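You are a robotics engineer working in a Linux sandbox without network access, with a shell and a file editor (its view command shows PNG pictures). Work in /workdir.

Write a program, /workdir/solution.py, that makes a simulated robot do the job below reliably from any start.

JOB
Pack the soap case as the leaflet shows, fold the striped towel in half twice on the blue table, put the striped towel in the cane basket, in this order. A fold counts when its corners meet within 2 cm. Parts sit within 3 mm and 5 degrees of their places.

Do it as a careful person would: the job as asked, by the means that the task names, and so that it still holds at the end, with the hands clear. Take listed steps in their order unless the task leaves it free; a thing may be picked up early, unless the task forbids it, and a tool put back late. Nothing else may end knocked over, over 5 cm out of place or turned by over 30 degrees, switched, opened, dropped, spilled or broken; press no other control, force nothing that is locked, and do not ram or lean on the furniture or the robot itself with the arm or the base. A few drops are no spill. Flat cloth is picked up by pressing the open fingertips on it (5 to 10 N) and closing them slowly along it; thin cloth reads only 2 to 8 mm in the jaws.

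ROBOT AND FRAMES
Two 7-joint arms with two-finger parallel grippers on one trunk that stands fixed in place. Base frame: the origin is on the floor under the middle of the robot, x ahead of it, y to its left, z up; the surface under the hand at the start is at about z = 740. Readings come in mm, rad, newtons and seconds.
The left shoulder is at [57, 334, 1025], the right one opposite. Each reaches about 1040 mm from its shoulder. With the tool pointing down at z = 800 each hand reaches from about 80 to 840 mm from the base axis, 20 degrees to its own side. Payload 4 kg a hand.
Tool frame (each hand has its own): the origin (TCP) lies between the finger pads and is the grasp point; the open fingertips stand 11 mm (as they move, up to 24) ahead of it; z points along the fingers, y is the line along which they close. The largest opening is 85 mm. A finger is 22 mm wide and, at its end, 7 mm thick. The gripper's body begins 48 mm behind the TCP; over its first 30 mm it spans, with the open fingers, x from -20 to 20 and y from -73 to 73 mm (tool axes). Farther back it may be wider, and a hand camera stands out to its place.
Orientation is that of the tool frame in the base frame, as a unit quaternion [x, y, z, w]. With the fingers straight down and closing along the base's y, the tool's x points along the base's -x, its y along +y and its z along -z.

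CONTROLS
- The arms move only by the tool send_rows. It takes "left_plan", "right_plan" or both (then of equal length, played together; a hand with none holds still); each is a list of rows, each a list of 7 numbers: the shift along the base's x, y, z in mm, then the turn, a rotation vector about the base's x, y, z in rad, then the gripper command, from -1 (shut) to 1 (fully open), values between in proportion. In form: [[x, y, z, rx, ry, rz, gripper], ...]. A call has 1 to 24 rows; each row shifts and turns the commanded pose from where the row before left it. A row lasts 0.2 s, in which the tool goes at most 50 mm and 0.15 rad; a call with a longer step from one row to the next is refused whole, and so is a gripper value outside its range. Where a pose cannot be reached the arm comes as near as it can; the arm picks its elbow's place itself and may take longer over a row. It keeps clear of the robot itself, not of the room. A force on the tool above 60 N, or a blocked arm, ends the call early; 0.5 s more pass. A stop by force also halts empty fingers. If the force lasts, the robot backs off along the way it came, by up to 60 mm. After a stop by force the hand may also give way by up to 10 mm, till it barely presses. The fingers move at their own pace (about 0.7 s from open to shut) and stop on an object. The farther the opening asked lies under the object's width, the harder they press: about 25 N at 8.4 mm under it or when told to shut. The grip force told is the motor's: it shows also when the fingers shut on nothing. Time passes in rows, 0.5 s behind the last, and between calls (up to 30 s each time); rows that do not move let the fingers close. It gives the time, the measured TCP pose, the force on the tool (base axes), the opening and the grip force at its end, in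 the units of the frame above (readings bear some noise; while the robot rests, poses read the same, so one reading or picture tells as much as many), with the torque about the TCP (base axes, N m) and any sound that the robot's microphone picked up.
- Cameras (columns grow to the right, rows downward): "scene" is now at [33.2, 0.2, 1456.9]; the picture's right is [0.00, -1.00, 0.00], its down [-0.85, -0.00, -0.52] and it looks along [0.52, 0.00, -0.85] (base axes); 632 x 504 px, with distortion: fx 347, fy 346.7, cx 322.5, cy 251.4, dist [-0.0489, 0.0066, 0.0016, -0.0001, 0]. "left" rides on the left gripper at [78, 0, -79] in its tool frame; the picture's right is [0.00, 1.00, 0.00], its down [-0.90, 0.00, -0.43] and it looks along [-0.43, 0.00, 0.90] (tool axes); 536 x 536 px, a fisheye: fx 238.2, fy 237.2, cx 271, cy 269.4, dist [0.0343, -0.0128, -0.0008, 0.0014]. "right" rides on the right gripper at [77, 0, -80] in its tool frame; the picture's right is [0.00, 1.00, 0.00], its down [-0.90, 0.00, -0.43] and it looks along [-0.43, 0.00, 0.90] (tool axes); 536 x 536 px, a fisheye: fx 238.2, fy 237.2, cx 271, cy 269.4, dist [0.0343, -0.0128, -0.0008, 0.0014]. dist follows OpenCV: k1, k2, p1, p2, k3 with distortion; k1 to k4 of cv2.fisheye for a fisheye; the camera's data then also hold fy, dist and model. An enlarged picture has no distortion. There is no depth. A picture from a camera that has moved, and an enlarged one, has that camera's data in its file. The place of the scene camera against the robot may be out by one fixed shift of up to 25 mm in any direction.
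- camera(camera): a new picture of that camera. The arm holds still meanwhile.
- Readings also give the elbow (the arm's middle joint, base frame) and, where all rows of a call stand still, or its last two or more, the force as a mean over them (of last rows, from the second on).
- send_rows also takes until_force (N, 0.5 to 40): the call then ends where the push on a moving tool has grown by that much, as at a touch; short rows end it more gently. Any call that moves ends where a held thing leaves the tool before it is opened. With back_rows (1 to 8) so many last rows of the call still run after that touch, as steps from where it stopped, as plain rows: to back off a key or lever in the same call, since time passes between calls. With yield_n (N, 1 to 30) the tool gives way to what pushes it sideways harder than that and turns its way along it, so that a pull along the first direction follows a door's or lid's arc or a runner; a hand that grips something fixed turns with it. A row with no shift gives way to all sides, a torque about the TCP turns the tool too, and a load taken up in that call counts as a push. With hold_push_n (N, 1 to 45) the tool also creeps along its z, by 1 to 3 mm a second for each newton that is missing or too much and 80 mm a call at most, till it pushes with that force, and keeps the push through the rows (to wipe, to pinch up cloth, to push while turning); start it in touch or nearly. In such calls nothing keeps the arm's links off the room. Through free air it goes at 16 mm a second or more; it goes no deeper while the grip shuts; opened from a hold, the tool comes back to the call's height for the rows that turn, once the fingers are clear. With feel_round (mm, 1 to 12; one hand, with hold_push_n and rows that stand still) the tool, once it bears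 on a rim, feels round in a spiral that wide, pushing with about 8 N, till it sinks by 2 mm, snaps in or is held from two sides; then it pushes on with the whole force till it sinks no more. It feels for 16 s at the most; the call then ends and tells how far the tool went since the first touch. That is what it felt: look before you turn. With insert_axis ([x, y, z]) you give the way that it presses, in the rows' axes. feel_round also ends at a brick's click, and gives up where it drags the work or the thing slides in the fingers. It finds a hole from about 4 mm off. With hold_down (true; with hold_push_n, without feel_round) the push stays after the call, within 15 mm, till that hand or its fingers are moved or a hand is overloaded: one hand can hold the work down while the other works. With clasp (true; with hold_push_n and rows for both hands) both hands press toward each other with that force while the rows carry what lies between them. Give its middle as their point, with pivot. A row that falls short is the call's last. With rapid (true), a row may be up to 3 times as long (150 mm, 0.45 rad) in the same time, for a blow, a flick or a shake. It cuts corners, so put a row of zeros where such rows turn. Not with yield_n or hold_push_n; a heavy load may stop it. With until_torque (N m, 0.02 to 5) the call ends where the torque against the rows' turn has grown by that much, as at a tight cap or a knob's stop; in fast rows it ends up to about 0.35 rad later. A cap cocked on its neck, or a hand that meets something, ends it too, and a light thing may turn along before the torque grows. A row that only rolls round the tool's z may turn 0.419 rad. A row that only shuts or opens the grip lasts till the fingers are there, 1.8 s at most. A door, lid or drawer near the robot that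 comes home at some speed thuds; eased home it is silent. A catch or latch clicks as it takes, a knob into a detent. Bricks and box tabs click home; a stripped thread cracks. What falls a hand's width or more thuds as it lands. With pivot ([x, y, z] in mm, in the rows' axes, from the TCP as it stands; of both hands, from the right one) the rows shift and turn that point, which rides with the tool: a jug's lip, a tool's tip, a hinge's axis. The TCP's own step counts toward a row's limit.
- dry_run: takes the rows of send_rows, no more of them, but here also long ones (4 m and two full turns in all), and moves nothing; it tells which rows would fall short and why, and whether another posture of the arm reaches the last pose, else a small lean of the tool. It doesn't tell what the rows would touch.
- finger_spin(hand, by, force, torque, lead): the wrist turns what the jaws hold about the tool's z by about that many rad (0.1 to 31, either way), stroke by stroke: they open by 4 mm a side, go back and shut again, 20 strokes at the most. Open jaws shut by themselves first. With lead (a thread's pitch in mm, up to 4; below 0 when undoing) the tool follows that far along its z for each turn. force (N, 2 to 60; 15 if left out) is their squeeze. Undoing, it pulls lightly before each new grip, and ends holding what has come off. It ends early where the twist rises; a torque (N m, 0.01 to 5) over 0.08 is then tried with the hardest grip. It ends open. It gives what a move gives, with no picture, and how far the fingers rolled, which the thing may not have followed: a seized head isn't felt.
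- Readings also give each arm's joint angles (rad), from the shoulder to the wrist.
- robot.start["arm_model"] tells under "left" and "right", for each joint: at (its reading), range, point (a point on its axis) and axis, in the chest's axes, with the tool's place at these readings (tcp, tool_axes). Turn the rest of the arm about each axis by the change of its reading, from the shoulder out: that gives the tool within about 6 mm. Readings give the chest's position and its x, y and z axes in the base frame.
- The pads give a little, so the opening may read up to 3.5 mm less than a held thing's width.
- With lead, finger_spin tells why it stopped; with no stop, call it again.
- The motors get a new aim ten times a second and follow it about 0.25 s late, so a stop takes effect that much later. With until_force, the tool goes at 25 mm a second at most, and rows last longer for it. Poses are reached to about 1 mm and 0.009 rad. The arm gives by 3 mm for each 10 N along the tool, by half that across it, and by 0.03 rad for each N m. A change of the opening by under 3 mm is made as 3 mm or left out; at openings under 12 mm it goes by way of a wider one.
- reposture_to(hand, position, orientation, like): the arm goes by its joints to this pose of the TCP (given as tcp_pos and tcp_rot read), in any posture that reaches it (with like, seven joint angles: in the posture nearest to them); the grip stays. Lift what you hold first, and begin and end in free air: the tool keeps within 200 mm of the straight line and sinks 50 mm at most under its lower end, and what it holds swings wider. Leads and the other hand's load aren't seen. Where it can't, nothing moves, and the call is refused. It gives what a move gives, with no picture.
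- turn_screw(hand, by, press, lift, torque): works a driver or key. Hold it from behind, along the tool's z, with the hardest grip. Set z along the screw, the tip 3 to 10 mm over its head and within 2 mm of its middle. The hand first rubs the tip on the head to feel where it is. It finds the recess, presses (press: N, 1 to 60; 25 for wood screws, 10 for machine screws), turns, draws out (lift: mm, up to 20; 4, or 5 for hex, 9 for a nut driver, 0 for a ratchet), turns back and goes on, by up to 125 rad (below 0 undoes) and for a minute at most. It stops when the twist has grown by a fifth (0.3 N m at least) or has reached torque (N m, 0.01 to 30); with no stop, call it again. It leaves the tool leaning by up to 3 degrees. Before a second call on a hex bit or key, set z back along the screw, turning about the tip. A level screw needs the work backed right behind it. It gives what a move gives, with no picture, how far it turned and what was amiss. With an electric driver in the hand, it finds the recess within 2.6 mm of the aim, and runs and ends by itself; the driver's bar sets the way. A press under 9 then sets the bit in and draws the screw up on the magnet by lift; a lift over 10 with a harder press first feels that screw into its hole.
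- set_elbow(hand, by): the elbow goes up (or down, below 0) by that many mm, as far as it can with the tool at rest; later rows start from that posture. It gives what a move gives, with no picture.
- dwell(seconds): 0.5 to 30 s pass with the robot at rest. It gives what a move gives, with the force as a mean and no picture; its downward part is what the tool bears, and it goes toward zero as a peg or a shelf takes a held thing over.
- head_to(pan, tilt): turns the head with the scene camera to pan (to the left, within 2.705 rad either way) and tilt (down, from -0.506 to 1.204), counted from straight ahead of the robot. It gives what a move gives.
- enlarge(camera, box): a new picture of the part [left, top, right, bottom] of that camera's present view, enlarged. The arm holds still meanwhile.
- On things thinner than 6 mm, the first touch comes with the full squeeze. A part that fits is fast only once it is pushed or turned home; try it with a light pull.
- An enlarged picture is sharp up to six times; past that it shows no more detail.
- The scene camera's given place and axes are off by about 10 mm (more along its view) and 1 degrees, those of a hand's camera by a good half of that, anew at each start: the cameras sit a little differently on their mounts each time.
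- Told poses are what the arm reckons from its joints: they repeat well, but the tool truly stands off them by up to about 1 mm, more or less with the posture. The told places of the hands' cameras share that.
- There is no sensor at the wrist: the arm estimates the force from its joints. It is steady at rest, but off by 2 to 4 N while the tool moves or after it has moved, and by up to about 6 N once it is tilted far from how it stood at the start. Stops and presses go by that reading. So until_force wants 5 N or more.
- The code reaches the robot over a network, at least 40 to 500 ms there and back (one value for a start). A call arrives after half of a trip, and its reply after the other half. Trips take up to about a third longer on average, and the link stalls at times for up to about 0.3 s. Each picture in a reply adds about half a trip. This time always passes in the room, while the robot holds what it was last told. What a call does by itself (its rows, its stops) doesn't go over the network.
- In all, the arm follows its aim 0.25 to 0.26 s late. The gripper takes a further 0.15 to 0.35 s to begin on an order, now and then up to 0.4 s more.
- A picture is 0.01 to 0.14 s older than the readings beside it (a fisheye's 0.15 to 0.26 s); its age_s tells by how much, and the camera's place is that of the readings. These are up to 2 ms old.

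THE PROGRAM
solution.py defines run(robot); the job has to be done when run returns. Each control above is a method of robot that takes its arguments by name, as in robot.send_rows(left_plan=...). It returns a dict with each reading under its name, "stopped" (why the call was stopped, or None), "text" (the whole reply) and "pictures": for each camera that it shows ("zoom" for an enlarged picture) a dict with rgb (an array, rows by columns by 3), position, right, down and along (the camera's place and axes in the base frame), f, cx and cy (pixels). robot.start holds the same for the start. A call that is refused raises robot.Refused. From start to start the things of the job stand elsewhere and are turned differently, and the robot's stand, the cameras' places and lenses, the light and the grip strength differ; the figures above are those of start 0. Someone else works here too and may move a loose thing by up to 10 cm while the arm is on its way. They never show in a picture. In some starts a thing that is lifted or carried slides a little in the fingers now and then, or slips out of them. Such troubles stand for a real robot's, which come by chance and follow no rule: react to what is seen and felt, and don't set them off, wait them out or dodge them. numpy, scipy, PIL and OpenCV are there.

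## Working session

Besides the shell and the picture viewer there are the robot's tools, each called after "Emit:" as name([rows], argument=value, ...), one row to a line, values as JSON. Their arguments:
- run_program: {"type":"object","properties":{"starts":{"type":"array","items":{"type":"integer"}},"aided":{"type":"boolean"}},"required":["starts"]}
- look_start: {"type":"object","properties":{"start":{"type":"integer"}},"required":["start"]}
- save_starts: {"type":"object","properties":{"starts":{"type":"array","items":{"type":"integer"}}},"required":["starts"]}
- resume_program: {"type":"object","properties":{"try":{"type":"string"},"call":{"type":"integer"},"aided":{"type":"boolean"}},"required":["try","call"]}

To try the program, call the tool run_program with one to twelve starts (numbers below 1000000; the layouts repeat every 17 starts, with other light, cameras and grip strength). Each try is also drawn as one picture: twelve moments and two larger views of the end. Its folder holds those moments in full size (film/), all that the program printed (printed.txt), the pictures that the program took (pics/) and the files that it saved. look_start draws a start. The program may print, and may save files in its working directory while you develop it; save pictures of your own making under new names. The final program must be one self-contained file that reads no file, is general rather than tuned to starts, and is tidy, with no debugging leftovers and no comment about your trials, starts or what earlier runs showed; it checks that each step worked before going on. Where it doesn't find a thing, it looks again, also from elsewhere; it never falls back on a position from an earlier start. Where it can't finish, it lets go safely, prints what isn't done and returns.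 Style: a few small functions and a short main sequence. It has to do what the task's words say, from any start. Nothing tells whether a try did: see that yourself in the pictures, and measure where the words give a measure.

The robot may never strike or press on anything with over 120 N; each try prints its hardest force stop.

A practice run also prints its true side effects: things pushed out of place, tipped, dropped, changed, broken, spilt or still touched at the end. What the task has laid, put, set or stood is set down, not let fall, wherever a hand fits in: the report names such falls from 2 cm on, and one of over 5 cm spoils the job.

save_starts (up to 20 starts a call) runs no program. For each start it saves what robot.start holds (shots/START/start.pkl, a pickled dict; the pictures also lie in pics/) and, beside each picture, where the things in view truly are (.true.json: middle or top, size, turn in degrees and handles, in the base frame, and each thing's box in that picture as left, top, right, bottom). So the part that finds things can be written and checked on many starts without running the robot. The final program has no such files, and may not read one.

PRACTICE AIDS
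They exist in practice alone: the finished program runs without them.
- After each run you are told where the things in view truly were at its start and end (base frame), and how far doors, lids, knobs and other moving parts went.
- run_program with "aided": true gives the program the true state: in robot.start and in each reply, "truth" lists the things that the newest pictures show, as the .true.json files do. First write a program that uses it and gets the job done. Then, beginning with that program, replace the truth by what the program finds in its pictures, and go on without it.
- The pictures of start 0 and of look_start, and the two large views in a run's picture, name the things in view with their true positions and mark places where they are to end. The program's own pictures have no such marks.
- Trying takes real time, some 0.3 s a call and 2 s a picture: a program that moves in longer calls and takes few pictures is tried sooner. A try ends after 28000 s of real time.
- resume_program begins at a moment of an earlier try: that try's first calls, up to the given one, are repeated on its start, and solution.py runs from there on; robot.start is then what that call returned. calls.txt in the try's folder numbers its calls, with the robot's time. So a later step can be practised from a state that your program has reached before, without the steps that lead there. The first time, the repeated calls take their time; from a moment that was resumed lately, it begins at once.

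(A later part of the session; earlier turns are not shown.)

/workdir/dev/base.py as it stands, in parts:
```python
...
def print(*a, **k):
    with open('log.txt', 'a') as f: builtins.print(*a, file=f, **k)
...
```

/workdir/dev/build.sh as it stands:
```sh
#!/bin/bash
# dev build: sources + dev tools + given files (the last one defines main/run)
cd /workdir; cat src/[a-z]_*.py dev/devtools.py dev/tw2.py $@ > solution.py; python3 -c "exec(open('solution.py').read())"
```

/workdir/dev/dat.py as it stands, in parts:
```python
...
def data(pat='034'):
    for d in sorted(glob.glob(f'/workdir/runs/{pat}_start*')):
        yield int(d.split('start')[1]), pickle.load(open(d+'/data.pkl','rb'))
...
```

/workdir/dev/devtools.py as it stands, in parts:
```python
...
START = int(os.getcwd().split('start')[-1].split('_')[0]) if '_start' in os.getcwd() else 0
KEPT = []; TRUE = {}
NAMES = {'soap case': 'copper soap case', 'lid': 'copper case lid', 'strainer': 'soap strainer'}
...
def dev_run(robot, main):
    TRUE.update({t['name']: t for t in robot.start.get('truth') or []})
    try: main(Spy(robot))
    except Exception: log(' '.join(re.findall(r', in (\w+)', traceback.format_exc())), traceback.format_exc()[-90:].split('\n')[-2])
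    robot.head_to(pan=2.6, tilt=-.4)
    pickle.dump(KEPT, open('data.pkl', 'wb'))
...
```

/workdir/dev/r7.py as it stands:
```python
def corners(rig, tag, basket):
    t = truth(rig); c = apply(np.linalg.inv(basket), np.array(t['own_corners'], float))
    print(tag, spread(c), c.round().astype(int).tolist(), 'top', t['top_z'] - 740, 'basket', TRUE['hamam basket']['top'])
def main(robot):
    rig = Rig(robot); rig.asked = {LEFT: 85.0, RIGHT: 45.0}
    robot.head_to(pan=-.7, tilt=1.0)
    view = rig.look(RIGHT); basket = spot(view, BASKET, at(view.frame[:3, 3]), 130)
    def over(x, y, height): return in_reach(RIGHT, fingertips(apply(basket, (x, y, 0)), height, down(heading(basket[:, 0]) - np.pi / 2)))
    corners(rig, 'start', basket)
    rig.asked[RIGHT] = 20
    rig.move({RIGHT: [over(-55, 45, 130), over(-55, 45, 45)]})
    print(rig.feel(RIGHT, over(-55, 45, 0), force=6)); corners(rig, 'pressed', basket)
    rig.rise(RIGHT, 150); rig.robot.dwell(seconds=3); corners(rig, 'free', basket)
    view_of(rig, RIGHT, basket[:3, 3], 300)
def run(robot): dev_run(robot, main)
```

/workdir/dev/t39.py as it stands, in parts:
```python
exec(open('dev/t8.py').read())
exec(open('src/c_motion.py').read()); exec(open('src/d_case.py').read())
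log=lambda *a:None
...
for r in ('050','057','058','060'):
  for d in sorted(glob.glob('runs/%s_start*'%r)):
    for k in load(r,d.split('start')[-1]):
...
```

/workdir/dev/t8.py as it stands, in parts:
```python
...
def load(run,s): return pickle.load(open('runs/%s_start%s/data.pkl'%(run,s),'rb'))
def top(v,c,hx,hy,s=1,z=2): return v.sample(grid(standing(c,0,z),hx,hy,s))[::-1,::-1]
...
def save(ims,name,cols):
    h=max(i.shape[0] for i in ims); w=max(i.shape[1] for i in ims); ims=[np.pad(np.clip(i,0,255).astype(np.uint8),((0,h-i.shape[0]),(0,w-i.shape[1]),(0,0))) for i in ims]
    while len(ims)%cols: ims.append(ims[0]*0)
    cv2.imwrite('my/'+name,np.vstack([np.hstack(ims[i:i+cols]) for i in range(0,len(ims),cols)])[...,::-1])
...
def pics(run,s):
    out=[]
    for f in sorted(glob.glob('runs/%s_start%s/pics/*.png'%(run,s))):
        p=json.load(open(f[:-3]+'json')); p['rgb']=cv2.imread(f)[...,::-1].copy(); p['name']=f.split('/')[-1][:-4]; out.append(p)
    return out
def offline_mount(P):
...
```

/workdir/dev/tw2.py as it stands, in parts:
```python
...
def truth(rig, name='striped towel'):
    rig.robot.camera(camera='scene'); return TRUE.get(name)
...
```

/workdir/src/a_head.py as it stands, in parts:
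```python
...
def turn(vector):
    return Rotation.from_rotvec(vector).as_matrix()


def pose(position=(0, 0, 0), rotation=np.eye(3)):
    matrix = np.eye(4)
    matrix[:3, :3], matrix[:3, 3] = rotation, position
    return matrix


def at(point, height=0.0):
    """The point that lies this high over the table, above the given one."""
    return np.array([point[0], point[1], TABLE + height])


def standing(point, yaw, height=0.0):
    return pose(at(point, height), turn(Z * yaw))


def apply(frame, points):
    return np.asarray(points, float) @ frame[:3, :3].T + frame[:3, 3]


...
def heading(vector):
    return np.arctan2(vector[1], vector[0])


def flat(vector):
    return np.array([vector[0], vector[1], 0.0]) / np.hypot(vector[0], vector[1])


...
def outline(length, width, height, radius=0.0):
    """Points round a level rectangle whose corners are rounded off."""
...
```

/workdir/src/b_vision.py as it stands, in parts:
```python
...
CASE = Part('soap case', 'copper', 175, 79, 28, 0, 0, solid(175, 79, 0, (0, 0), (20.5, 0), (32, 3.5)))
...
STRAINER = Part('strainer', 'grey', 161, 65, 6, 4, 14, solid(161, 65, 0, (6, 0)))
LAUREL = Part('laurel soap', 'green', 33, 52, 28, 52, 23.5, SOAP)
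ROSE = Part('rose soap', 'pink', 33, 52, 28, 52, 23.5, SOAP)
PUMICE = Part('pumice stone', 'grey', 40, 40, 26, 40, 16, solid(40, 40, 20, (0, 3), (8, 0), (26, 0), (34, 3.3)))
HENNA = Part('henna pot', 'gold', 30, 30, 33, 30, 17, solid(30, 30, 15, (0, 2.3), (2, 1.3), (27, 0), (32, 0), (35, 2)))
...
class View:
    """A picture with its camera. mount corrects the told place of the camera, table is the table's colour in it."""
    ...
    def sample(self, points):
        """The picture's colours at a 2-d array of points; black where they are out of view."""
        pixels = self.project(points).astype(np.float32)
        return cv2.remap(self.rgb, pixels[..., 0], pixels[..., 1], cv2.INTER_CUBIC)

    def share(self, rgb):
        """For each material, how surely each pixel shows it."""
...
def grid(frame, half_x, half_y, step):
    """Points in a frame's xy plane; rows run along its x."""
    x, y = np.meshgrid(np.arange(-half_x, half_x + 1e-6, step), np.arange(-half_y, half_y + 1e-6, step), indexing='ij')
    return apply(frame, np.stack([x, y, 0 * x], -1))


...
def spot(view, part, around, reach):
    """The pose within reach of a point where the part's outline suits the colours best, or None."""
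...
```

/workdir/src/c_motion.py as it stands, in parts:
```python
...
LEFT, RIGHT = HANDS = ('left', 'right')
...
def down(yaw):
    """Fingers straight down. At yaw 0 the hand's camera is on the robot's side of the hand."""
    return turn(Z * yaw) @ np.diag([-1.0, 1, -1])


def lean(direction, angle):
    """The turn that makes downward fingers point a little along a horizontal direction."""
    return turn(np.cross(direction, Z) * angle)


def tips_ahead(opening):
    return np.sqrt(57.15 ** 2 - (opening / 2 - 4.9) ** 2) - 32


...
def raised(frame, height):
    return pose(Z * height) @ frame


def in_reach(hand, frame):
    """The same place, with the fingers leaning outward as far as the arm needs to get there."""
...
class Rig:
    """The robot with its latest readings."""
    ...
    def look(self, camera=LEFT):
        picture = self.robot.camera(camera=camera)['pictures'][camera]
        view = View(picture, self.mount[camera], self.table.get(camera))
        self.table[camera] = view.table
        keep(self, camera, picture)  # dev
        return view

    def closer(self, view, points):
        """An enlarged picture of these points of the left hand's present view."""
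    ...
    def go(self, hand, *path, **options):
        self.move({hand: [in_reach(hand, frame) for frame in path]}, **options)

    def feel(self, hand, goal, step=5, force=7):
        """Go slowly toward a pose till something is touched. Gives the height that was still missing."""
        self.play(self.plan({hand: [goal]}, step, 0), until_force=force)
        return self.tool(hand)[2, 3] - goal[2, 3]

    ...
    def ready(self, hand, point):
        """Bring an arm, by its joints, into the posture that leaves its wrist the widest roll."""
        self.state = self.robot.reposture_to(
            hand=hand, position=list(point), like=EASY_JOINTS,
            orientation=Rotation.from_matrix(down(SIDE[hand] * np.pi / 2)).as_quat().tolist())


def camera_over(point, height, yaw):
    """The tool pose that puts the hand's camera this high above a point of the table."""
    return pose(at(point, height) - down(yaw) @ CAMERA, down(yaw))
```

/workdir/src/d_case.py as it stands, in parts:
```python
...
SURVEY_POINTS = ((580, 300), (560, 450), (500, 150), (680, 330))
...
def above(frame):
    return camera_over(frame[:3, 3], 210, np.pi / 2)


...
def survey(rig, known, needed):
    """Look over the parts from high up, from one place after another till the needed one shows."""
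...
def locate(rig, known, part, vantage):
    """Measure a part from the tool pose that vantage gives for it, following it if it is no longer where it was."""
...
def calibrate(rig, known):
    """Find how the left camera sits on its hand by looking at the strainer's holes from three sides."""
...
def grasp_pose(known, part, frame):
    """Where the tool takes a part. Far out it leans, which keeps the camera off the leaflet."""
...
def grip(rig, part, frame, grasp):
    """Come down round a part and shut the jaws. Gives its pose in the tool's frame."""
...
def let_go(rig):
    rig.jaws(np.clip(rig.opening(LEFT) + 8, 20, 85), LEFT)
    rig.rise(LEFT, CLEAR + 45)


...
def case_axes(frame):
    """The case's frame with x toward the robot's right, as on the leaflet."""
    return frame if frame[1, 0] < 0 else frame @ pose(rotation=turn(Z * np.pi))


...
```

View /workdir/my/a1.png

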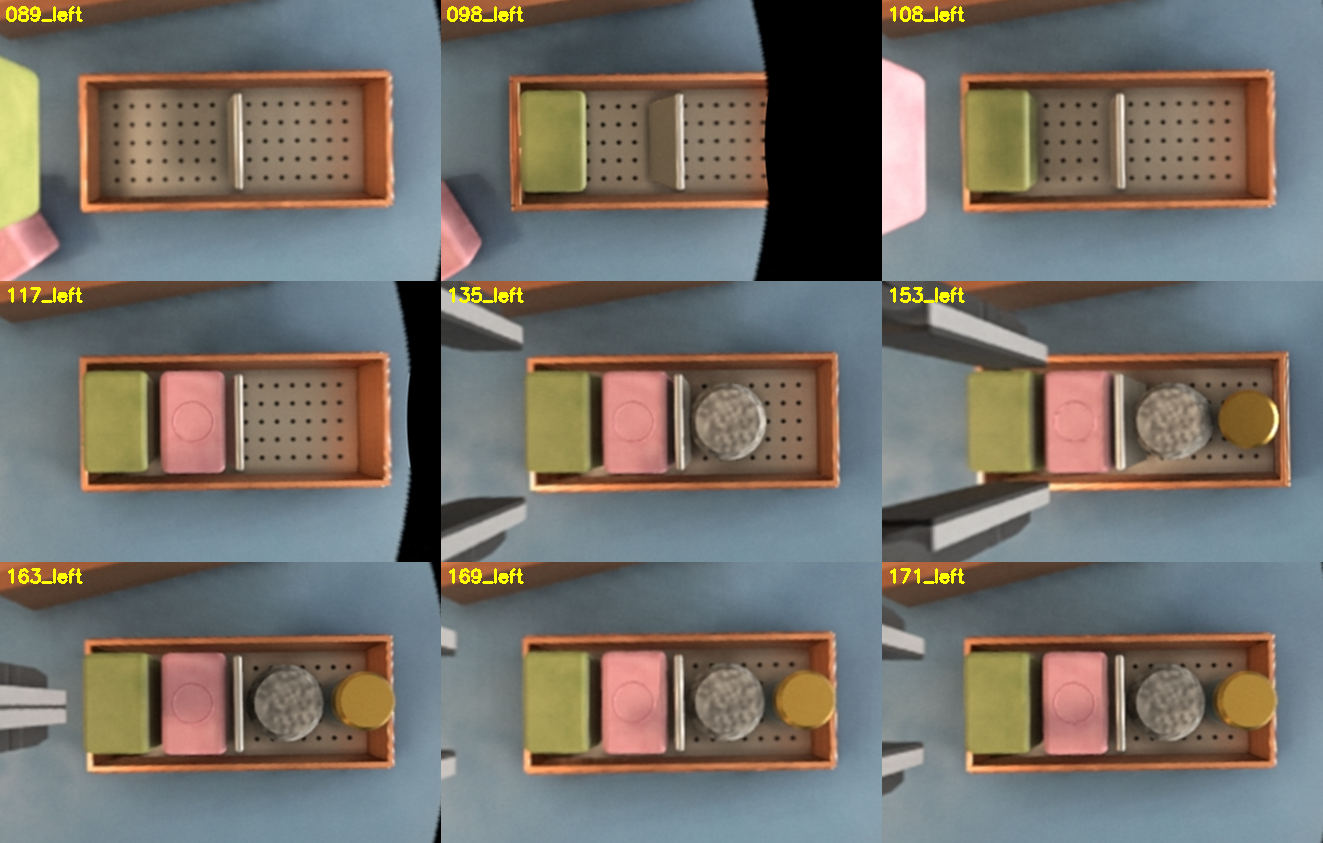

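```bash
cd /workdir && cat > dev/t40.py <<'E'
exec(open('dev/t8.py').read())
exec(open('src/c_motion.py').read()); exec(open('src/d_case.py').read())
log=lambda *a:None
ims=[]
for d in sorted(sum((glob.glob('runs/%s_start*'%r) for r in sys.argv[1:]),[])):
    r,s=d.split('/')[-1].split('_start'); P=pics(r,s); m,t=offline_mount(P); best=None
    for p in P:
        if not p['name'].endswith('left') or abs(p['position'][2]-930)>3: continue
        v=View(p,m,t); c=at(v.frame[:3,3]); g=v.sample(grid(standing(c,0,44),10,10,2)); sh=v.share(g)
        if sh['pink'].mean()>.5 or (best is None and False): best=(p,v,c)
    if best is None: print('none',s); continue
    p,v,c=best; im=np.ascontiguousarray(top(v,c+Y*20,36,45,.4,44)); cv2.putText(im,s+' '+p['name'][:3],(5,14),0,.5,(255,255,0),1); ims.append(im)
save(ims,'a1.png',6)
E
python3 dev/t40.py 074 076
```

```text
none 5767
```

View /workdir/my/a1.png

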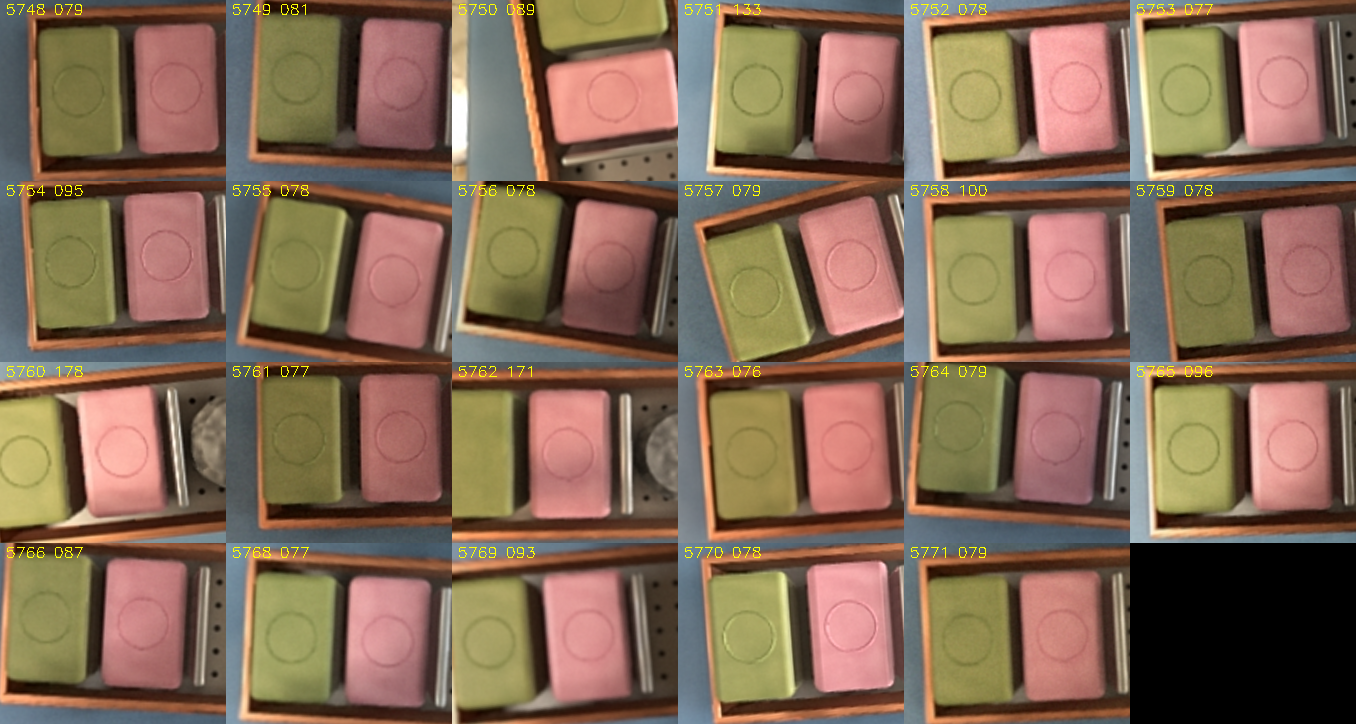

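```bash
cd /workdir
for r in runs/0[3-7]*_start*; do f=$r/printed.txt; [ -f $f ] && grep -E "slipped out|askew|did not get" $f | grep -v towel | sed "s|^|${r#runs/} |" | sed 's/Trying again: the //' ; done | cut -c1-70; ls -d runs/0{50,57,58,60,61,68,69,70,74,76}_start* | wc -l; sed -n 110,240p src/b_vision.py
```

```text
036_start716 rose soap has slipped out.
037_start715 strainer has slipped out.
037_start721 laurel soap has slipped out.
037_start726 strainer has slipped out.
037_start726 rose soap has slipped out.
057_start3966 right hand did not get to its place.
058_start4110 lid has slipped out.
060_start4490 pumice stone has slipped out.
060_start4491 pumice stone has slipped out.
060_start4496 rose soap has slipped out.
067_start5522 fingers did not get all four layers.
067_start5612 fingers did not get all four layers.
067_start5631 fingers did not get all four layers.
067_start5649 fingers did not get all four layers.
068_start5722 laurel soap has slipped out.
069_start5724 pumice stone has slipped out.
069_start5727 laurel soap has slipped out.
069_start5728 lid lies askew in the jaws.
069_start5730 strainer has slipped out.
069_start5730 lid has slipped out.
070_start5742 rose soap has slipped out.
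070_start5743 rose soap has slipped out.
070_start5745 strainer has slipped out.
070_start5745 lid has slipped out.
070_start5746 strainer has slipped out.
074_start5751 strainer has slipped out.
074_start5751 laurel soap has slipped out.
074_start5758 strainer has slipped out.
076_start5760 rose soap has slipped out.
076_start5762 laurel soap has slipped out.
076_start5762 lid has slipped out.
076_start5771 left hand did not get to its place.
120

def silhouette(view, hull, frame):
    """Points of a convex model that form its outline in the view, and the outline's outward directions on the table."""
    hull = np.array(hull, float)
    shadow = view.cast(apply(frame, hull))
    order = cv2.convexHull(np.float32(shadow[:, :2]), returnPoints=False).ravel()
    corners, sides = hull[order], np.roll(shadow[order], -1, 0) - shadow[order]
    lengths = np.linalg.norm(sides, axis=1)
    places = np.interp((np.arange(160) + .5) / 160 * lengths.sum(), np.r_[0, lengths.cumsum()], np.arange(len(order) + 1))
    side = places.astype(int)
    points = corners[side] + (places - side)[:, None] * (np.roll(corners, -1, 0) - corners)[side]
    return points, np.cross(sides[side] / lengths[side, None], Z)


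def spot(view, part, around, reach):
    """The pose within reach of a point where the part's outline suits the colours best, or None."""
    step = 2 if part.width < 100 else 4
    half = step * int((np.hypot(part.length, part.width) / 2 + 32) / step)
    points = grid(standing(around, 0, part.top), reach + half, reach + half, step)
    share = view.share(view.sample(points))
    own = share[part.colour]
    if part in (CASE, LID, STRAINER, HENNA):
        own = np.maximum(own, share['glare'] * np.clip(cv2.blur(own, (17, 17)) * 20, 0, 1))
    extra = 0 * own
    if part.colour == 'copper':
        knob = np.clip(cv2.blur(share['gold'], (21, 21)) * 7, 0, 1)
        extra = (knob - 1 if part is LID else -knob) * .6
        own = own + share['gold']
    best = (.75, None)
    for yaw in np.arange(0, np.pi, np.pi / 30) if part.length != part.width else [0]:
        edge, normals = (a[::4] for a in silhouette(view, part.hull, standing(around, yaw)))
        edge = view.cast(apply(standing(around, yaw), edge), part.top)
        outside = (grid(standing(around, 0), half, half, step) @ normals.T - (edge * normals).sum(1)).max(-1)
        inner = (outside < -1) & (outside > (-8 if part is CASE else -99))
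        ring = (outside > 2) & (outside < 12)
        inner, ring = (np.float32(m / m.sum()) for m in (inner, ring))
        score = cv2.filter2D(own, -1, inner - ring / 2) + cv2.filter2D(share['table'], -1, (ring - inner) / 2) + extra
        score[np.abs(points[..., :2] - around[:2]).max(-1) > reach] = 0
        index = np.unravel_index(score.argmax(), score.shape)
        if score[index] > best[0]:
            best = score[index], standing(points[index], wrap(yaw, np.pi))
    spot.score = best[0]; best[1] is None or margin('spot ' + part.name, best[0])  # dev
    return best[1]


def peak(curves):
    """Place and height of each row's maximum, between samples."""
    rows, index = np.arange(len(curves)), curves[:, 1:-1].argmax(1) + 1
    a, b, c = (curves[rows, index + k] for k in (-1, 0, 1))
    return index + np.clip((a - c) / np.minimum(2 * (a - 2 * b + c), -1e-9), -1, 1), b


def varied(frame, free, values):
    step = np.zeros(6)
    step[list(free)] = values
    return nudge(frame, step)


def trace(view, part, frame, free=(0, 1, 5), searches=(8, 4, 2, 1.5), shown=None, on_table=True):
    """Fit the part's outline to the picture's edges. Gives the pose and the share of the outline that was met.

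    free lists the steps of nudge() that may change; shown picks the model points that nothing hides."""
    free = [k for k in free if k != 5 or part.length != part.width]
    scale = np.array([1 if k < 3 else .02 for k in free])
    for search in searches:
        points, normals = silhouette(view, part.hull, frame)
        if shown:
            points, normals = points[shown(points)], normals[shown(points)]
        start = view.cast(apply(frame, points))
        offsets = np.arange(-search - 1, search + 1.01, .25)
        colours = cv2.GaussianBlur(view.sample(start[:, None] + normals[:, None] * offsets[:, None]), (9, 1), 2)
        edges = -np.gradient(view.contrast(colours), axis=1) if on_table else np.linalg.norm(np.gradient(colours, axis=1), axis=2)
        index, strength = peak(edges)
        found, usual = offsets[0] + index * .25, max(np.median(strength), .3)
        weight = np.clip(strength / usual, 0, 1) * (abs(found) < search + .5)

        def moved(x):
            return ((view.cast(apply(varied(frame, free, x), points)) - start) * normals).sum(1)

        if search > 5:
            shifts = np.zeros((len(offsets[::4]) ** 2, len(free) + 1))
            shifts[:, :2] = grid(np.eye(4), search + 1, search + 1, 1).reshape(-1, 3)[:, :2]
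            slopes = np.array([moved(unit) for unit in np.eye(len(free))])
            columns = np.clip((shifts[:, :-1] @ slopes - offsets[0]) / .25 + .5, 0, len(offsets) - 1).astype(int)
            best = shifts[np.tanh(edges[np.arange(len(points)), columns] / usual).sum(1).argmax(), :-1]
        else:
            best = least_squares(lambda x: np.r_[(moved(x) - found) * weight, x / scale * .05], 0 * scale,
                                 loss='cauchy', f_scale=search / 4, x_scale=scale).x
        met, frame = np.mean((abs(moved(best) - found) < 1) & (weight > .3)), varied(frame, free, best)
    return frame, met


def by_colour(view, part, place):
    """The pose near this one at which the part's colour fills its outline best."""
    shifts, fits = grid(np.eye(4), 10, 10, 1).reshape(-1, 1, 3), []
    for yaw in np.linspace(-.3, .3, 7):
        frame = place @ pose(rotation=turn(Z * yaw))
        points, normals = (a[::4] for a in silhouette(view, part.hull, frame))
        shares = [view.share(view.sample(apply(frame, points) + shifts + normals * out))[part.colour] for out in range(-3, 4)]
        score = (sum(shares[:3]) - sum(shares[4:])).mean(1)
        fits.append((score.max(), pose(shifts[score.argmax(), 0]) @ frame))
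    return max(fits, key=lambda fit: fit[0])[1]


def by_circles(view, part, place):
    """The pose near this one at which both edges round the top of a round part show best."""
    shifts, score = grid(np.eye(4), 10, 10, .5).reshape(-1, 1, 3), 0
    spokes = np.array([turn(Z * angle) @ X for angle in np.arange(96) * np.pi / 48])
    for radius, _, height in part.hull[-72::36]:
        inner, outer = (view.sample(apply(place, shifts + spokes * (radius + out) + Z * height)) for out in (-.7, .7))
        steps = gaussian_filter1d(np.log((inner.clip(0) + 8) / (outer.clip(0) + 8)), 3, axis=1, mode='wrap')
        score = score + np.sqrt(np.linalg.norm(steps, axis=2)).mean(1)
    return place @ pose(shifts[score.argmax(), 0])


def find_holes(view, frame, search=4.0):
    """Model points and pixels of the strainer's holes that show near where this pose has them."""
    offsets = grid(np.eye(4), 7, 7, .5)
    model, pixels = [], []
    for hole in HOLES:
        patch = np.log(np.maximum(view.sample(apply(frame, hole + offsets)).mean(-1), 0) + 8)
        dark = cv2.GaussianBlur(patch, (0, 0), 4) - cv2.GaussianBlur(patch, (0, 0), 2)
        i, j = np.unravel_index(np.where(abs(offsets).max(-1) <= search, dark, -1).argmax(), dark.shape)
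        (u, v), _ = peak(np.array([dark[i - 1:i + 2, j], dark[i, j - 1:j + 2]]))
        if dark[i, j] > .04 and abs(offsets[i, j]).max() < search:
            model.append(hole)
            pixels.append(view.project(apply(frame, hole + offsets[i, j] + [(u - 1) / 2, (v - 1) / 2, 0])))
    return np.array(model).reshape(-1, 3), np.array(pixels).reshape(-1, 2)


def fit_holes(view, frame, free=(0, 1, 2, 3, 4, 5)):
```

```bash
cd /workdir && cat > dev/t40.py <<'E'
exec(open('dev/t8.py').read())
exec(open('src/c_motion.py').read()); exec(open('src/d_case.py').read())
log=lambda *a:None
ims=[]
for d in sorted(sum((glob.glob('runs/%s*'%r) for r in sys.argv[1:]),[])):
    r,s=d.split('/')[-1].split('_start'); P=pics(r,s); best=None
    try: m,t=offline_mount(P)
    except Exception: m,t=np.zeros(6),View(P[4]).table
    for p in P:
        if not p['name'].endswith('left') or abs(p['position'][2]-930)>3: continue
        v=View(p,m,t); c=at(v.frame[:3,3]); sh=v.share(v.sample(grid(standing(c,0,44),10,10,2)))
        if sh['gold'].mean()+sh['glare'].mean()>.4 and spot(v,CASE,c,80) is not None or sh['pink'].mean()>.5: 
            f=spot(v,CASE,c,90)
            if f is not None: best=(p,v,case_axes(f))
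    if best is None: print('none',s); continue
    p,v,f=best; im=np.ascontiguousarray(v.sample(grid(raised(f,44),90,36,.55)).transpose(1,0,2)); cv2.putText(im,s+' '+p['name'][:3],(5,14),0,.5,(255,255,0),1); ims.append(im)
save(ims,'a1.png',4)
E
python3 dev/t40.py 036_start716 037_start721 037_start726 060_start449[016] 068_start5722 069_start572[47] 070_start574[23] 076_start5767
```

```text
none 5767
```

View /workdir/my/a1.png

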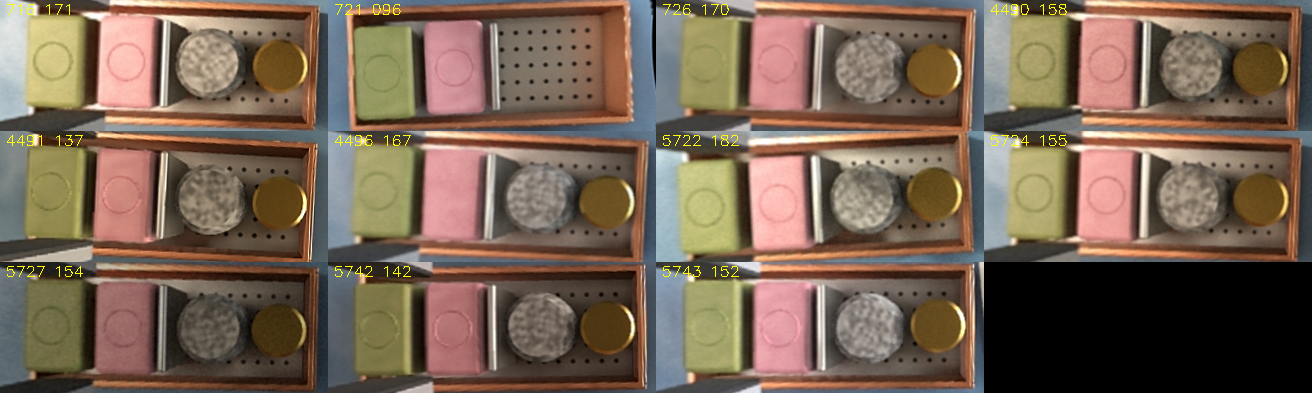

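```bash
cd /workdir && grep -n -A9 "pick rose" runs/060_start4496/log.txt | cut -c1-150 | head -30; python3 - <<'E'
import pickle
K=pickle.load(open('runs/060_start4496/data.pkl','rb'))
last=None
for k in K:
    t=k['truth'].get('rose soap')
    if t and (t['centre'],t['tilt'])!=last: print(round(k['time']),k['tag'],{a:b for a,b in t.items() if a not in('name','box')}); last=(t['centre'],t['tilt'])
K=pickle.load(open('runs/057_start4002/data.pkl','rb'))
for k in K:
    t=k['truth'].get('soap strainer')
    if t and (t['centre'],t['tilt'])!=last: print(round(k['time']),k['tag'],t['centre'],t['tilt'],t['foot_top_z']); last=(t['centre'],t['tilt'])
E
```

```text
25:112 pick rose soap  true[0.9 0.4]
26-   grip 52.0 43.6 [-0.5  0.2 -0.2]
27-    stop stopped in row 5 (left hand): the held thing left the tool; the comman
28-123 case soap case  true[ 0.5 -0.7] moved[0.1 0. ] 0.08
29-TROUBLE the rose soap has slipped out
30-130 case soap case  true[ 0.9 -0.6] moved[0.4 0.1] -0.01
31-   case met 1.0 0.7
32-132 case soap case  true[ 0.6 -0.7] moved[-0.3 -0.2] -0.01
33-   holes under 9
34-   => rose soap None False true [-112.3   40.9] foot 740 yaw 89 tilt 90
35:138 pick rose soap  true[-0.2 -0.2]
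36-   grip 52.0 42.8 [-0.3 -0.  -0.1]
37-147 case soap case  true[ 0.5 -0.7] moved[-0.1  0. ] -0.01
38-   in hand [2.8 0.  0. ] [0. 0. 0.] 0.35 true [-0.7 -0.2 -4.7] tilt 89
39-   down (0, 0) missing 3.9 [ 0.1 -0.4] []
40-   case met 1.0 0.7
41-161 case soap case  true[ 0.5 -0.7] moved[0. 0.] -0.12
42-   holes under 0
43-   top 1.78
44-   => rose soap [-2.9 -0.1  0. ] 0.96 true [-24.   1.] foot 750 yaw 1 tilt 90
9 survey/locate/calibrate {'centre': [604.0, 386.0, 757.0], 'size': [33.0, 52.0, 34.0], 'yaw': 101.0, 'tilt': 0, 'foot_top_z': [740.0, 774.0]}
123 locate/find_case/aim {'centre': [575.0, 268.0, 756.0], 'size': [33.0, 52.0, 34.0], 'yaw': 2.0, 'tilt': 90, 'foot_top_z': [740.0, 773.0]}
147 locate/find_case/aim {'centre': [535.0, 246.0, 838.0], 'size': [33.0, 52.0, 34.0], 'yaw': 106.0, 'tilt': 89, 'foot_top_z': [821.0, 855.0]}
161 inspect/pack/pack_case {'centre': [539.0, 178.0, 766.0], 'size': [33.0, 52.0, 34.0], 'yaw': 94.0, 'tilt': 90, 'foot_top_z': [750.0, 783.0]}
177 inspect/pack/pack_case {'centre': [538.0, 176.0, 766.0], 'size': [33.0, 52.0, 34.0], 'yaw': 94.0, 'tilt': 90, 'foot_top_z': [750.0, 783.0]}
275 inspect/pack/pack_case {'centre': [543.0, 173.0, 766.0], 'size': [33.0, 52.0, 34.0], 'yaw': 96.0, 'tilt': 90, 'foot_top_z': [750.0, 783.0]}
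18 survey/locate/calibrate [479.0, 360.0, 761.0] 0 [740.0, 782.0]
52 locate/find_case/aim [506.0, 348.0, 851.0] 0 [830.0, 873.0]
52 find_case/aim/carry_in [506.0, 348.0, 852.0] 0 [830.0, 873.0]
63 inspect/pack/main [492.0, 361.0, 768.0] 103 [732.0, 804.0]
```

```bash
cd /workdir
cat dev/m4.py; cat dev/logs.sh; cat > dev/m16.py <<'E'
def roll(rig, part, frame, way, pitches=(-.3, .75)):
    yaw = 1 + (heading(way) - 1) % np.pi
    ahead = down(yaw)[:, 0]
    first, last = pitches[::int(np.sign(ahead @ way))]
    tips = at(frame[:3, 3], part.tips)
    rotation = in_reach(LEFT, pose(at(tips, 45), lean(ahead, first) @ down(yaw)))[:3, :3]
    grasp = pose(tips - rotation[:, 2] * tips_ahead(part.span), rotation)
    tipped = pose(tips, lean(ahead, last - first)) @ pose(-tips) @ grasp
    grip(rig, part, frame, grasp)
    rig.go(LEFT, raised(grasp, 22), raised(tipped, 22), step=15)
    log('   touch %.1f yaw %.1f way %d' % (rig.feel(LEFT, tipped, step=3), yaw, np.sign(ahead @ way)))
    let_go(rig)
def snap(rig, part, tag, zoom=True):
    t = truth(rig, NAMES.get(part.name, part.name)); c = np.array(t['centre'], float)
    rig.go(LEFT, above(pose(c)), settle=2); v = rig.look(); KEPT[-1]['tag'] = tag + ' ' + part.name
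    t = TRUE[NAMES.get(part.name, part.name)]
    log(tag, part.name, t['centre'], t['yaw'], t['tilt'], t['foot_top_z'])
    if zoom: rig.closer(v, apply(standing(t['centre'], 0), outline(50, 50, 34))); KEPT[-1]['tag'] = 'zoom ' + tag + ' ' + part.name
    return v
def main(robot):
    rig = Rig(robot); known = {}
    rig.ready(RIGHT, (420, -380, 1040)); rig.ready(LEFT, (520, 340, 1040))
    calibrate(rig, known); survey(rig, known, CASE)
    soap = (LAUREL, ROSE)[START % 2]
    for p in (LAUREL, ROSE): snap(rig, p, 'up')
    way = turn(Z * START) @ X
    for k in range(4):
        frame, _ = locate(rig, known, soap, above)
        way = frame[:3, 0] * np.sign(frame[:3, 0] @ way)
        roll(rig, soap._replace(tips=14), frame, way); snap(rig, soap, 'r%d' % (k + 1))
    for p in (PUMICE, HENNA):
        snap(rig, p, 'up', False)
        frame, _ = locate(rig, known, p, above); g = grasp_pose(known, p, frame)
        roll(rig, p._replace(tips=14), frame, g[:3, 0] * (1, -1)[START // 2 % 2]); snap(rig, p, 'side', False)
    frame, _ = locate(rig, known, STRAINER, above); way = flat(frame[:3, 1]); way *= -np.sign(down(1 + (heading(way) - 1) % np.pi)[:, 0] @ way)
    roll(rig, STRAINER._replace(tips=26), frame, way, (-.5, 1.0)); snap(rig, STRAINER, 'side', False)
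    for point in SURVEY_POINTS:
        rig.go(LEFT, camera_over(point, 390, np.pi / 2), settle=2); rig.look(); KEPT[-1]['tag'] = 'survey'
def run(robot): dev_run(robot, main)
E
dev/build.sh dev/m16.py
```

```text
whole = run
def run(robot): dev_run(robot, whole)
#!/bin/bash
for d in $(ls -d /workdir/runs/$1_start* | sort -t t -k3 -V); do echo "== ${d##*start}"; grep -v "${2:-zzzz}" $d/log.txt | cut -c1-${3:-330}; done
```

Emit:
run_program(starts=[5916,5917,5918,5919,5920,5921], aided=true)

```text
start 5916: the program ran to its end; ended at 159 s after 109 calls; force stops 0; side effects: none; picture: runs/080_start5916/film.png
truly, at the start (base frame, mm): copper soap case middle [551.0, 253.0, 756.0], turned -86.0 degrees; soap strainer middle [434.0, 226.0, 761.0], turned -87.0 degrees; laurel soap middle [609.0, 496.0, 757.0], turned 88.0 degrees; rose soap middle [688.0, 474.0, 757.0], turned 161.0 degrees; pumice stone middle [716.0, 380.0, 757.0], turned -65.0 degrees; henna pot middle [366.0, 207.0, 757.0], turned 81.0 degrees; copper case lid middle [733.0, 247.0, 769.0], turned -90.0 degrees; striped towel middle [547.0, -65.0, 741.0], its own corners [[410.0, 145.0, 748.0], [401.0, -255.0, 741.0], [678.0, -270.0, 741.0], [686.0, 131.0, 741.0]], 100% lying open; blue table top [700.0, -20.0, 740.0], turned -90.0 degrees; hamam basket top [604.0, -418.0, 745.0], turned -89.0 degrees
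truly, at the end (base frame, mm): copper soap case middle [551.0, 253.0, 756.0], turned -86.0 degrees; soap strainer middle [434.0, 226.0, 761.0], turned -87.0 degrees; laurel soap middle [612.0, 547.0, 757.0], turned 86.0 degrees; rose soap middle [688.0, 474.0, 757.0], turned 161.0 degrees; pumice stone middle [711.0, 379.0, 763.0], turned -56.0 degrees; henna pot middle [366.0, 205.0, 757.0], turned 81.0 degrees; copper case lid middle [733.0, 247.0, 769.0], turned -90.0 degrees; striped towel middle [547.0, -65.0, 741.0], its own corners [[410.0, 145.0, 748.0], [401.0, -255.0, 741.0], [678.0, -270.0, 741.0], [686.0, 131.0, 741.0]], 100% lying open; blue table top [700.0, -20.0, 740.0], turned -90.0 degrees; hamam basket top [604.0, -418.0, 745.0], turned -89.0 degrees; cane basket middle [604.0, -418.0, 760.0], turned -89.0 degrees

start 5917: the program ran to its end; ended at 171 s after 109 calls; force stops 0; side effects: none; picture: runs/080_start5917/film.png
truly, at the start (base frame, mm): copper soap case middle [564.0, 273.0, 756.0], turned -94.0 degrees; soap strainer middle [435.0, 306.0, 761.0], turned -103.0 degrees; laurel soap middle [773.0, 286.0, 757.0], turned 14.0 degrees; rose soap middle [566.0, 430.0, 757.0], turned -101.0 degrees; pumice stone middle [734.0, 440.0, 757.0], turned 49.0 degrees; henna pot middle [675.0, 502.0, 757.0], turned -1.0 degrees; copper case lid middle [678.0, 273.0, 769.0], turned -85.0 degrees; striped towel middle [596.0, -67.0, 741.0], its own corners [[427.0, 121.0, 741.0], [480.0, -276.0, 741.0], [756.0, -250.0, 741.0], [703.0, 147.0, 741.0]], 100% lying open; blue table top [700.0, -20.0, 740.0], turned -90.0 degrees; hamam basket top [542.0, -417.0, 745.0], turned -85.0 degrees; cane basket middle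 [542.0, -417.0, 760.0], turned -85.0 degrees
truly, at the end (base frame, mm): copper soap case middle [564.0, 273.0, 756.0], turned -94.0 degrees; soap strainer middle [435.0, 306.0, 761.0], turned -103.0 degrees; laurel soap middle [773.0, 286.0, 757.0], turned 14.0 degrees; rose soap middle [576.0, 486.0, 757.0], turned -101.0 degrees; pumice stone middle [730.0, 440.0, 763.0], turned 39.0 degrees; henna pot middle [673.0, 512.0, 755.0], turned 11.0 degrees; copper case lid middle [678.0, 273.0, 769.0], turned -85.0 degrees; striped towel middle [596.0, -67.0, 741.0], its own corners [[427.0, 121.0, 741.0], [480.0, -276.0, 741.0], [756.0, -250.0, 741.0], [703.0, 147.0, 741.0]], 100% lying open; blue table top [700.0, -20.0, 740.0], turned -90.0 degrees; hamam basket top [542.0, -417.0, 745.0], turned -85.0 degrees; cane basket middle [542.0, -417.0, 760.0], turned -85.0 degrees

start 5918: the program ran to its end; ended at 186 s after 111 calls; force stops 0; side effects: none; picture: runs/080_start5918/film.png
truly, at the start (base frame, mm): copper soap case middle [592.0, 217.0, 756.0], turned -88.0 degrees; soap strainer middle [460.0, 210.0, 761.0], turned -83.0 degrees; laurel soap middle [662.0, 382.0, 757.0], turned -109.0 degrees; rose soap middle [531.0, 424.0, 757.0], turned -54.0 degrees; pumice stone middle [444.0, 364.0, 757.0], turned 18.0 degrees; henna pot middle [701.0, 439.0, 757.0], turned 90.0 degrees; copper case lid middle [752.0, 269.0, 769.0], turned -87.0 degrees; striped towel middle [599.0, -119.0, 741.0], its own corners [[448.0, 84.0, 741.0], [464.0, -317.0, 741.0], [742.0, -316.0, 741.0], [725.0, 84.0, 741.0]], 100% lying open; blue table top [750.0, -70.0, 740.0], turned -90.0 degrees; hamam basket top [655.0, -466.0, 745.0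], turned -82.0 degrees
truly, at the end (base frame, mm): copper soap case middle [592.0, 217.0, 756.0], turned -88.0 degrees; soap strainer middle [460.0, 210.0, 761.0], turned -83.0 degrees; laurel soap middle [671.0, 429.0, 757.0], turned -113.0 degrees; rose soap middle [531.0, 424.0, 757.0], turned -54.0 degrees; pumice stone middle [455.0, 352.0, 760.0], turned 11.0 degrees; henna pot middle [705.0, 459.0, 754.0], turned 136.0 degrees; copper case lid middle [752.0, 269.0, 769.0], turned -87.0 degrees; striped towel middle [599.0, -119.0, 741.0], its own corners [[448.0, 84.0, 741.0], [464.0, -317.0, 741.0], [742.0, -316.0, 741.0], [725.0, 84.0, 741.0]], 100% lying open; blue table top [750.0, -70.0, 740.0], turned -90.0 degrees; hamam basket top [655.0, -466.0, 745.0], turned -82.0 degrees; cane basket middle [655.0, -466.0, 760.0], turned -82.0 degrees

start 5919: the program ran to its end; ended at 180 s after 111 calls; force stops 0; side effects: none; picture: runs/080_start5919/film.png
truly, at the start (base frame, mm): copper soap case middle [598.0, 331.0, 756.0], turned -93.0 degrees; soap strainer middle [463.0, 303.0, 761.0], turned 115.0 degrees; laurel soap middle [531.0, 466.0, 757.0], turned -72.0 degrees; rose soap middle [514.0, 555.0, 757.0], turned -40.0 degrees; pumice stone middle [610.0, 552.0, 757.0], turned 90.0 degrees; henna pot middle [444.0, 484.0, 757.0], turned 111.0 degrees; copper case lid middle [746.0, 337.0, 769.0], turned -100.0 degrees; striped towel middle [653.0, -6.0, 741.0], its own corners [[502.0, 197.0, 741.0], [518.0, -204.0, 741.0], [796.0, -203.0, 741.0], [779.0, 197.0, 741.0]], 100% lying open; blue table top [750.0, 30.0, 740.0], turned -90.0 degrees; hamam basket top [573.0, -345.0, 745.0], turned -84.0 degrees
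truly, at the end (base frame, mm): copper soap case middle [598.0, 331.0, 756.0], turned -93.0 degrees; soap strainer middle [463.0, 303.0, 761.0], turned 115.0 degrees; laurel soap middle [531.0, 466.0, 757.0], turned -72.0 degrees; rose soap middle [470.0, 593.0, 757.0], turned -41.0 degrees; pumice stone middle [613.0, 538.0, 760.0], turned 12.0 degrees; henna pot middle [449.0, 473.0, 755.0], turned 35.0 degrees; copper case lid middle [746.0, 337.0, 769.0], turned -100.0 degrees; striped towel middle [653.0, -6.0, 741.0], its own corners [[502.0, 197.0, 741.0], [518.0, -204.0, 741.0], [796.0, -203.0, 741.0], [779.0, 197.0, 741.0]], 100% lying open; hamam basket top [573.0, -345.0, 745.0], turned -84.0 degrees; cane basket middle [573.0, -345.0, 760.0], turned -84.0 degrees

start 5920: the program ran to its end; ended at 240 s after 126 calls; force stops 0; side effects: none; picture: runs/080_start5920/film.png
truly, at the start (base frame, mm): copper soap case middle [605.0, 451.0, 756.0], turned -171.0 degrees; soap strainer middle [535.0, 155.0, 761.0], turned 7.0 degrees; laurel soap middle [531.0, 298.0, 757.0], turned -133.0 degrees; rose soap middle [756.0, 440.0, 757.0], turned 121.0 degrees; pumice stone middle [809.0, 344.0, 757.0], turned -121.0 degrees; henna pot middle [732.0, 341.0, 757.0], turned 23.0 degrees; copper case lid middle [719.0, 194.0, 769.0], turned 88.0 degrees; striped towel middle [620.0, -111.0, 741.0], its own corners [[466.0, 89.0, 741.0], [488.0, -311.0, 741.0], [765.0, -306.0, 741.0], [743.0, 94.0, 741.0]], 100% lying open; blue table top [750.0, -70.0, 740.0], turned -90.0 degrees; hamam basket top [683.0, -461.0, 745.0], turned -87.0 degrees
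truly, at the end (base frame, mm): copper soap case middle [605.0, 451.0, 756.0], turned -171.0 degrees; soap strainer middle [537.0, 149.0, 768.0], turned 7.0 degrees; laurel soap middle [488.0, 269.0, 756.0], turned 167.0 degrees; rose soap middle [756.0, 440.0, 757.0], turned 121.0 degrees; pumice stone middle [823.0, 332.0, 757.0], turned -106.0 degrees; henna pot middle [749.0, 353.0, 755.0], turned -31.0 degrees; copper case lid middle [719.0, 194.0, 769.0], turned 88.0 degrees; striped towel middle [620.0, -111.0, 741.0], its own corners [[466.0, 89.0, 741.0], [488.0, -311.0, 741.0], [765.0, -306.0, 741.0], [743.0, 94.0, 741.0]], 100% lying open; blue table top [750.0, -70.0, 740.0], turned -90.0 degrees; hamam basket top [683.0, -461.0, 745.0], turned -87.0 degrees; cane basket middle [683.0, -461.0, 760.0], turned -87.0 degrees; leaflet middle [976.0, 231.0, 873.0], turned -89.0 degrees

start 5921: the program ran to its end; ended at 67 s after 35 calls; force stops 0; side effects: none; picture: runs/080_start5921/film.png
truly, at the start (base frame, mm): copper soap case middle [550.0, 194.0, 756.0], turned 87.0 degrees; soap strainer middle [416.0, 240.0, 761.0], turned -97.0 degrees; laurel soap middle [443.0, 425.0, 757.0], turned -107.0 degrees; rose soap middle [628.0, 339.0, 757.0], turned -164.0 degrees; pumice stone middle [716.0, 350.0, 757.0], turned -43.0 degrees; henna pot middle [512.0, 373.0, 757.0], turned 172.0 degrees; copper case lid middle [685.0, 169.0, 769.0], turned -70.0 degrees; striped towel middle [536.0, -146.0, 741.0], its own corners [[374.0, 48.0, 741.0], [412.0, -351.0, 741.0], [689.0, -335.0, 741.0], [650.0, 63.0, 741.0]], 100% lying open; blue table top [700.0, -120.0, 740.0], turned -90.0 degrees; hamam basket top [624.0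, -521.0, 745.0], turned -67.0 degrees
truly, at the end (base frame, mm): copper soap case middle [550.0, 194.0, 756.0], turned 87.0 degrees; soap strainer middle [416.0, 240.0, 761.0], turned -97.0 degrees; laurel soap middle [443.0, 425.0, 757.0], turned -107.0 degrees; rose soap middle [642.0, 343.0, 756.0], turned 16.0 degrees; pumice stone middle [716.0, 350.0, 757.0], turned -43.0 degrees; henna pot middle [512.0, 373.0, 757.0], turned 172.0 degrees; copper case lid middle [685.0, 169.0, 769.0], turned -70.0 degrees; striped towel middle [536.0, -146.0, 741.0], its own corners [[374.0, 48.0, 741.0], [412.0, -351.0, 741.0], [689.0, -335.0, 741.0], [650.0, 63.0, 741.0]], 100% lying open; blue table top [700.0, -120.0, 740.0], turned -90.0 degrees; hamam basket top [624.0, -521.0, 745.0], turned -67.0 degrees; cane basket middle [624.0, -521.0, 760.0], turned -67.0 degrees; leaflet middle [906.0, 72.0, 873.0], turned -97.0 degrees
```

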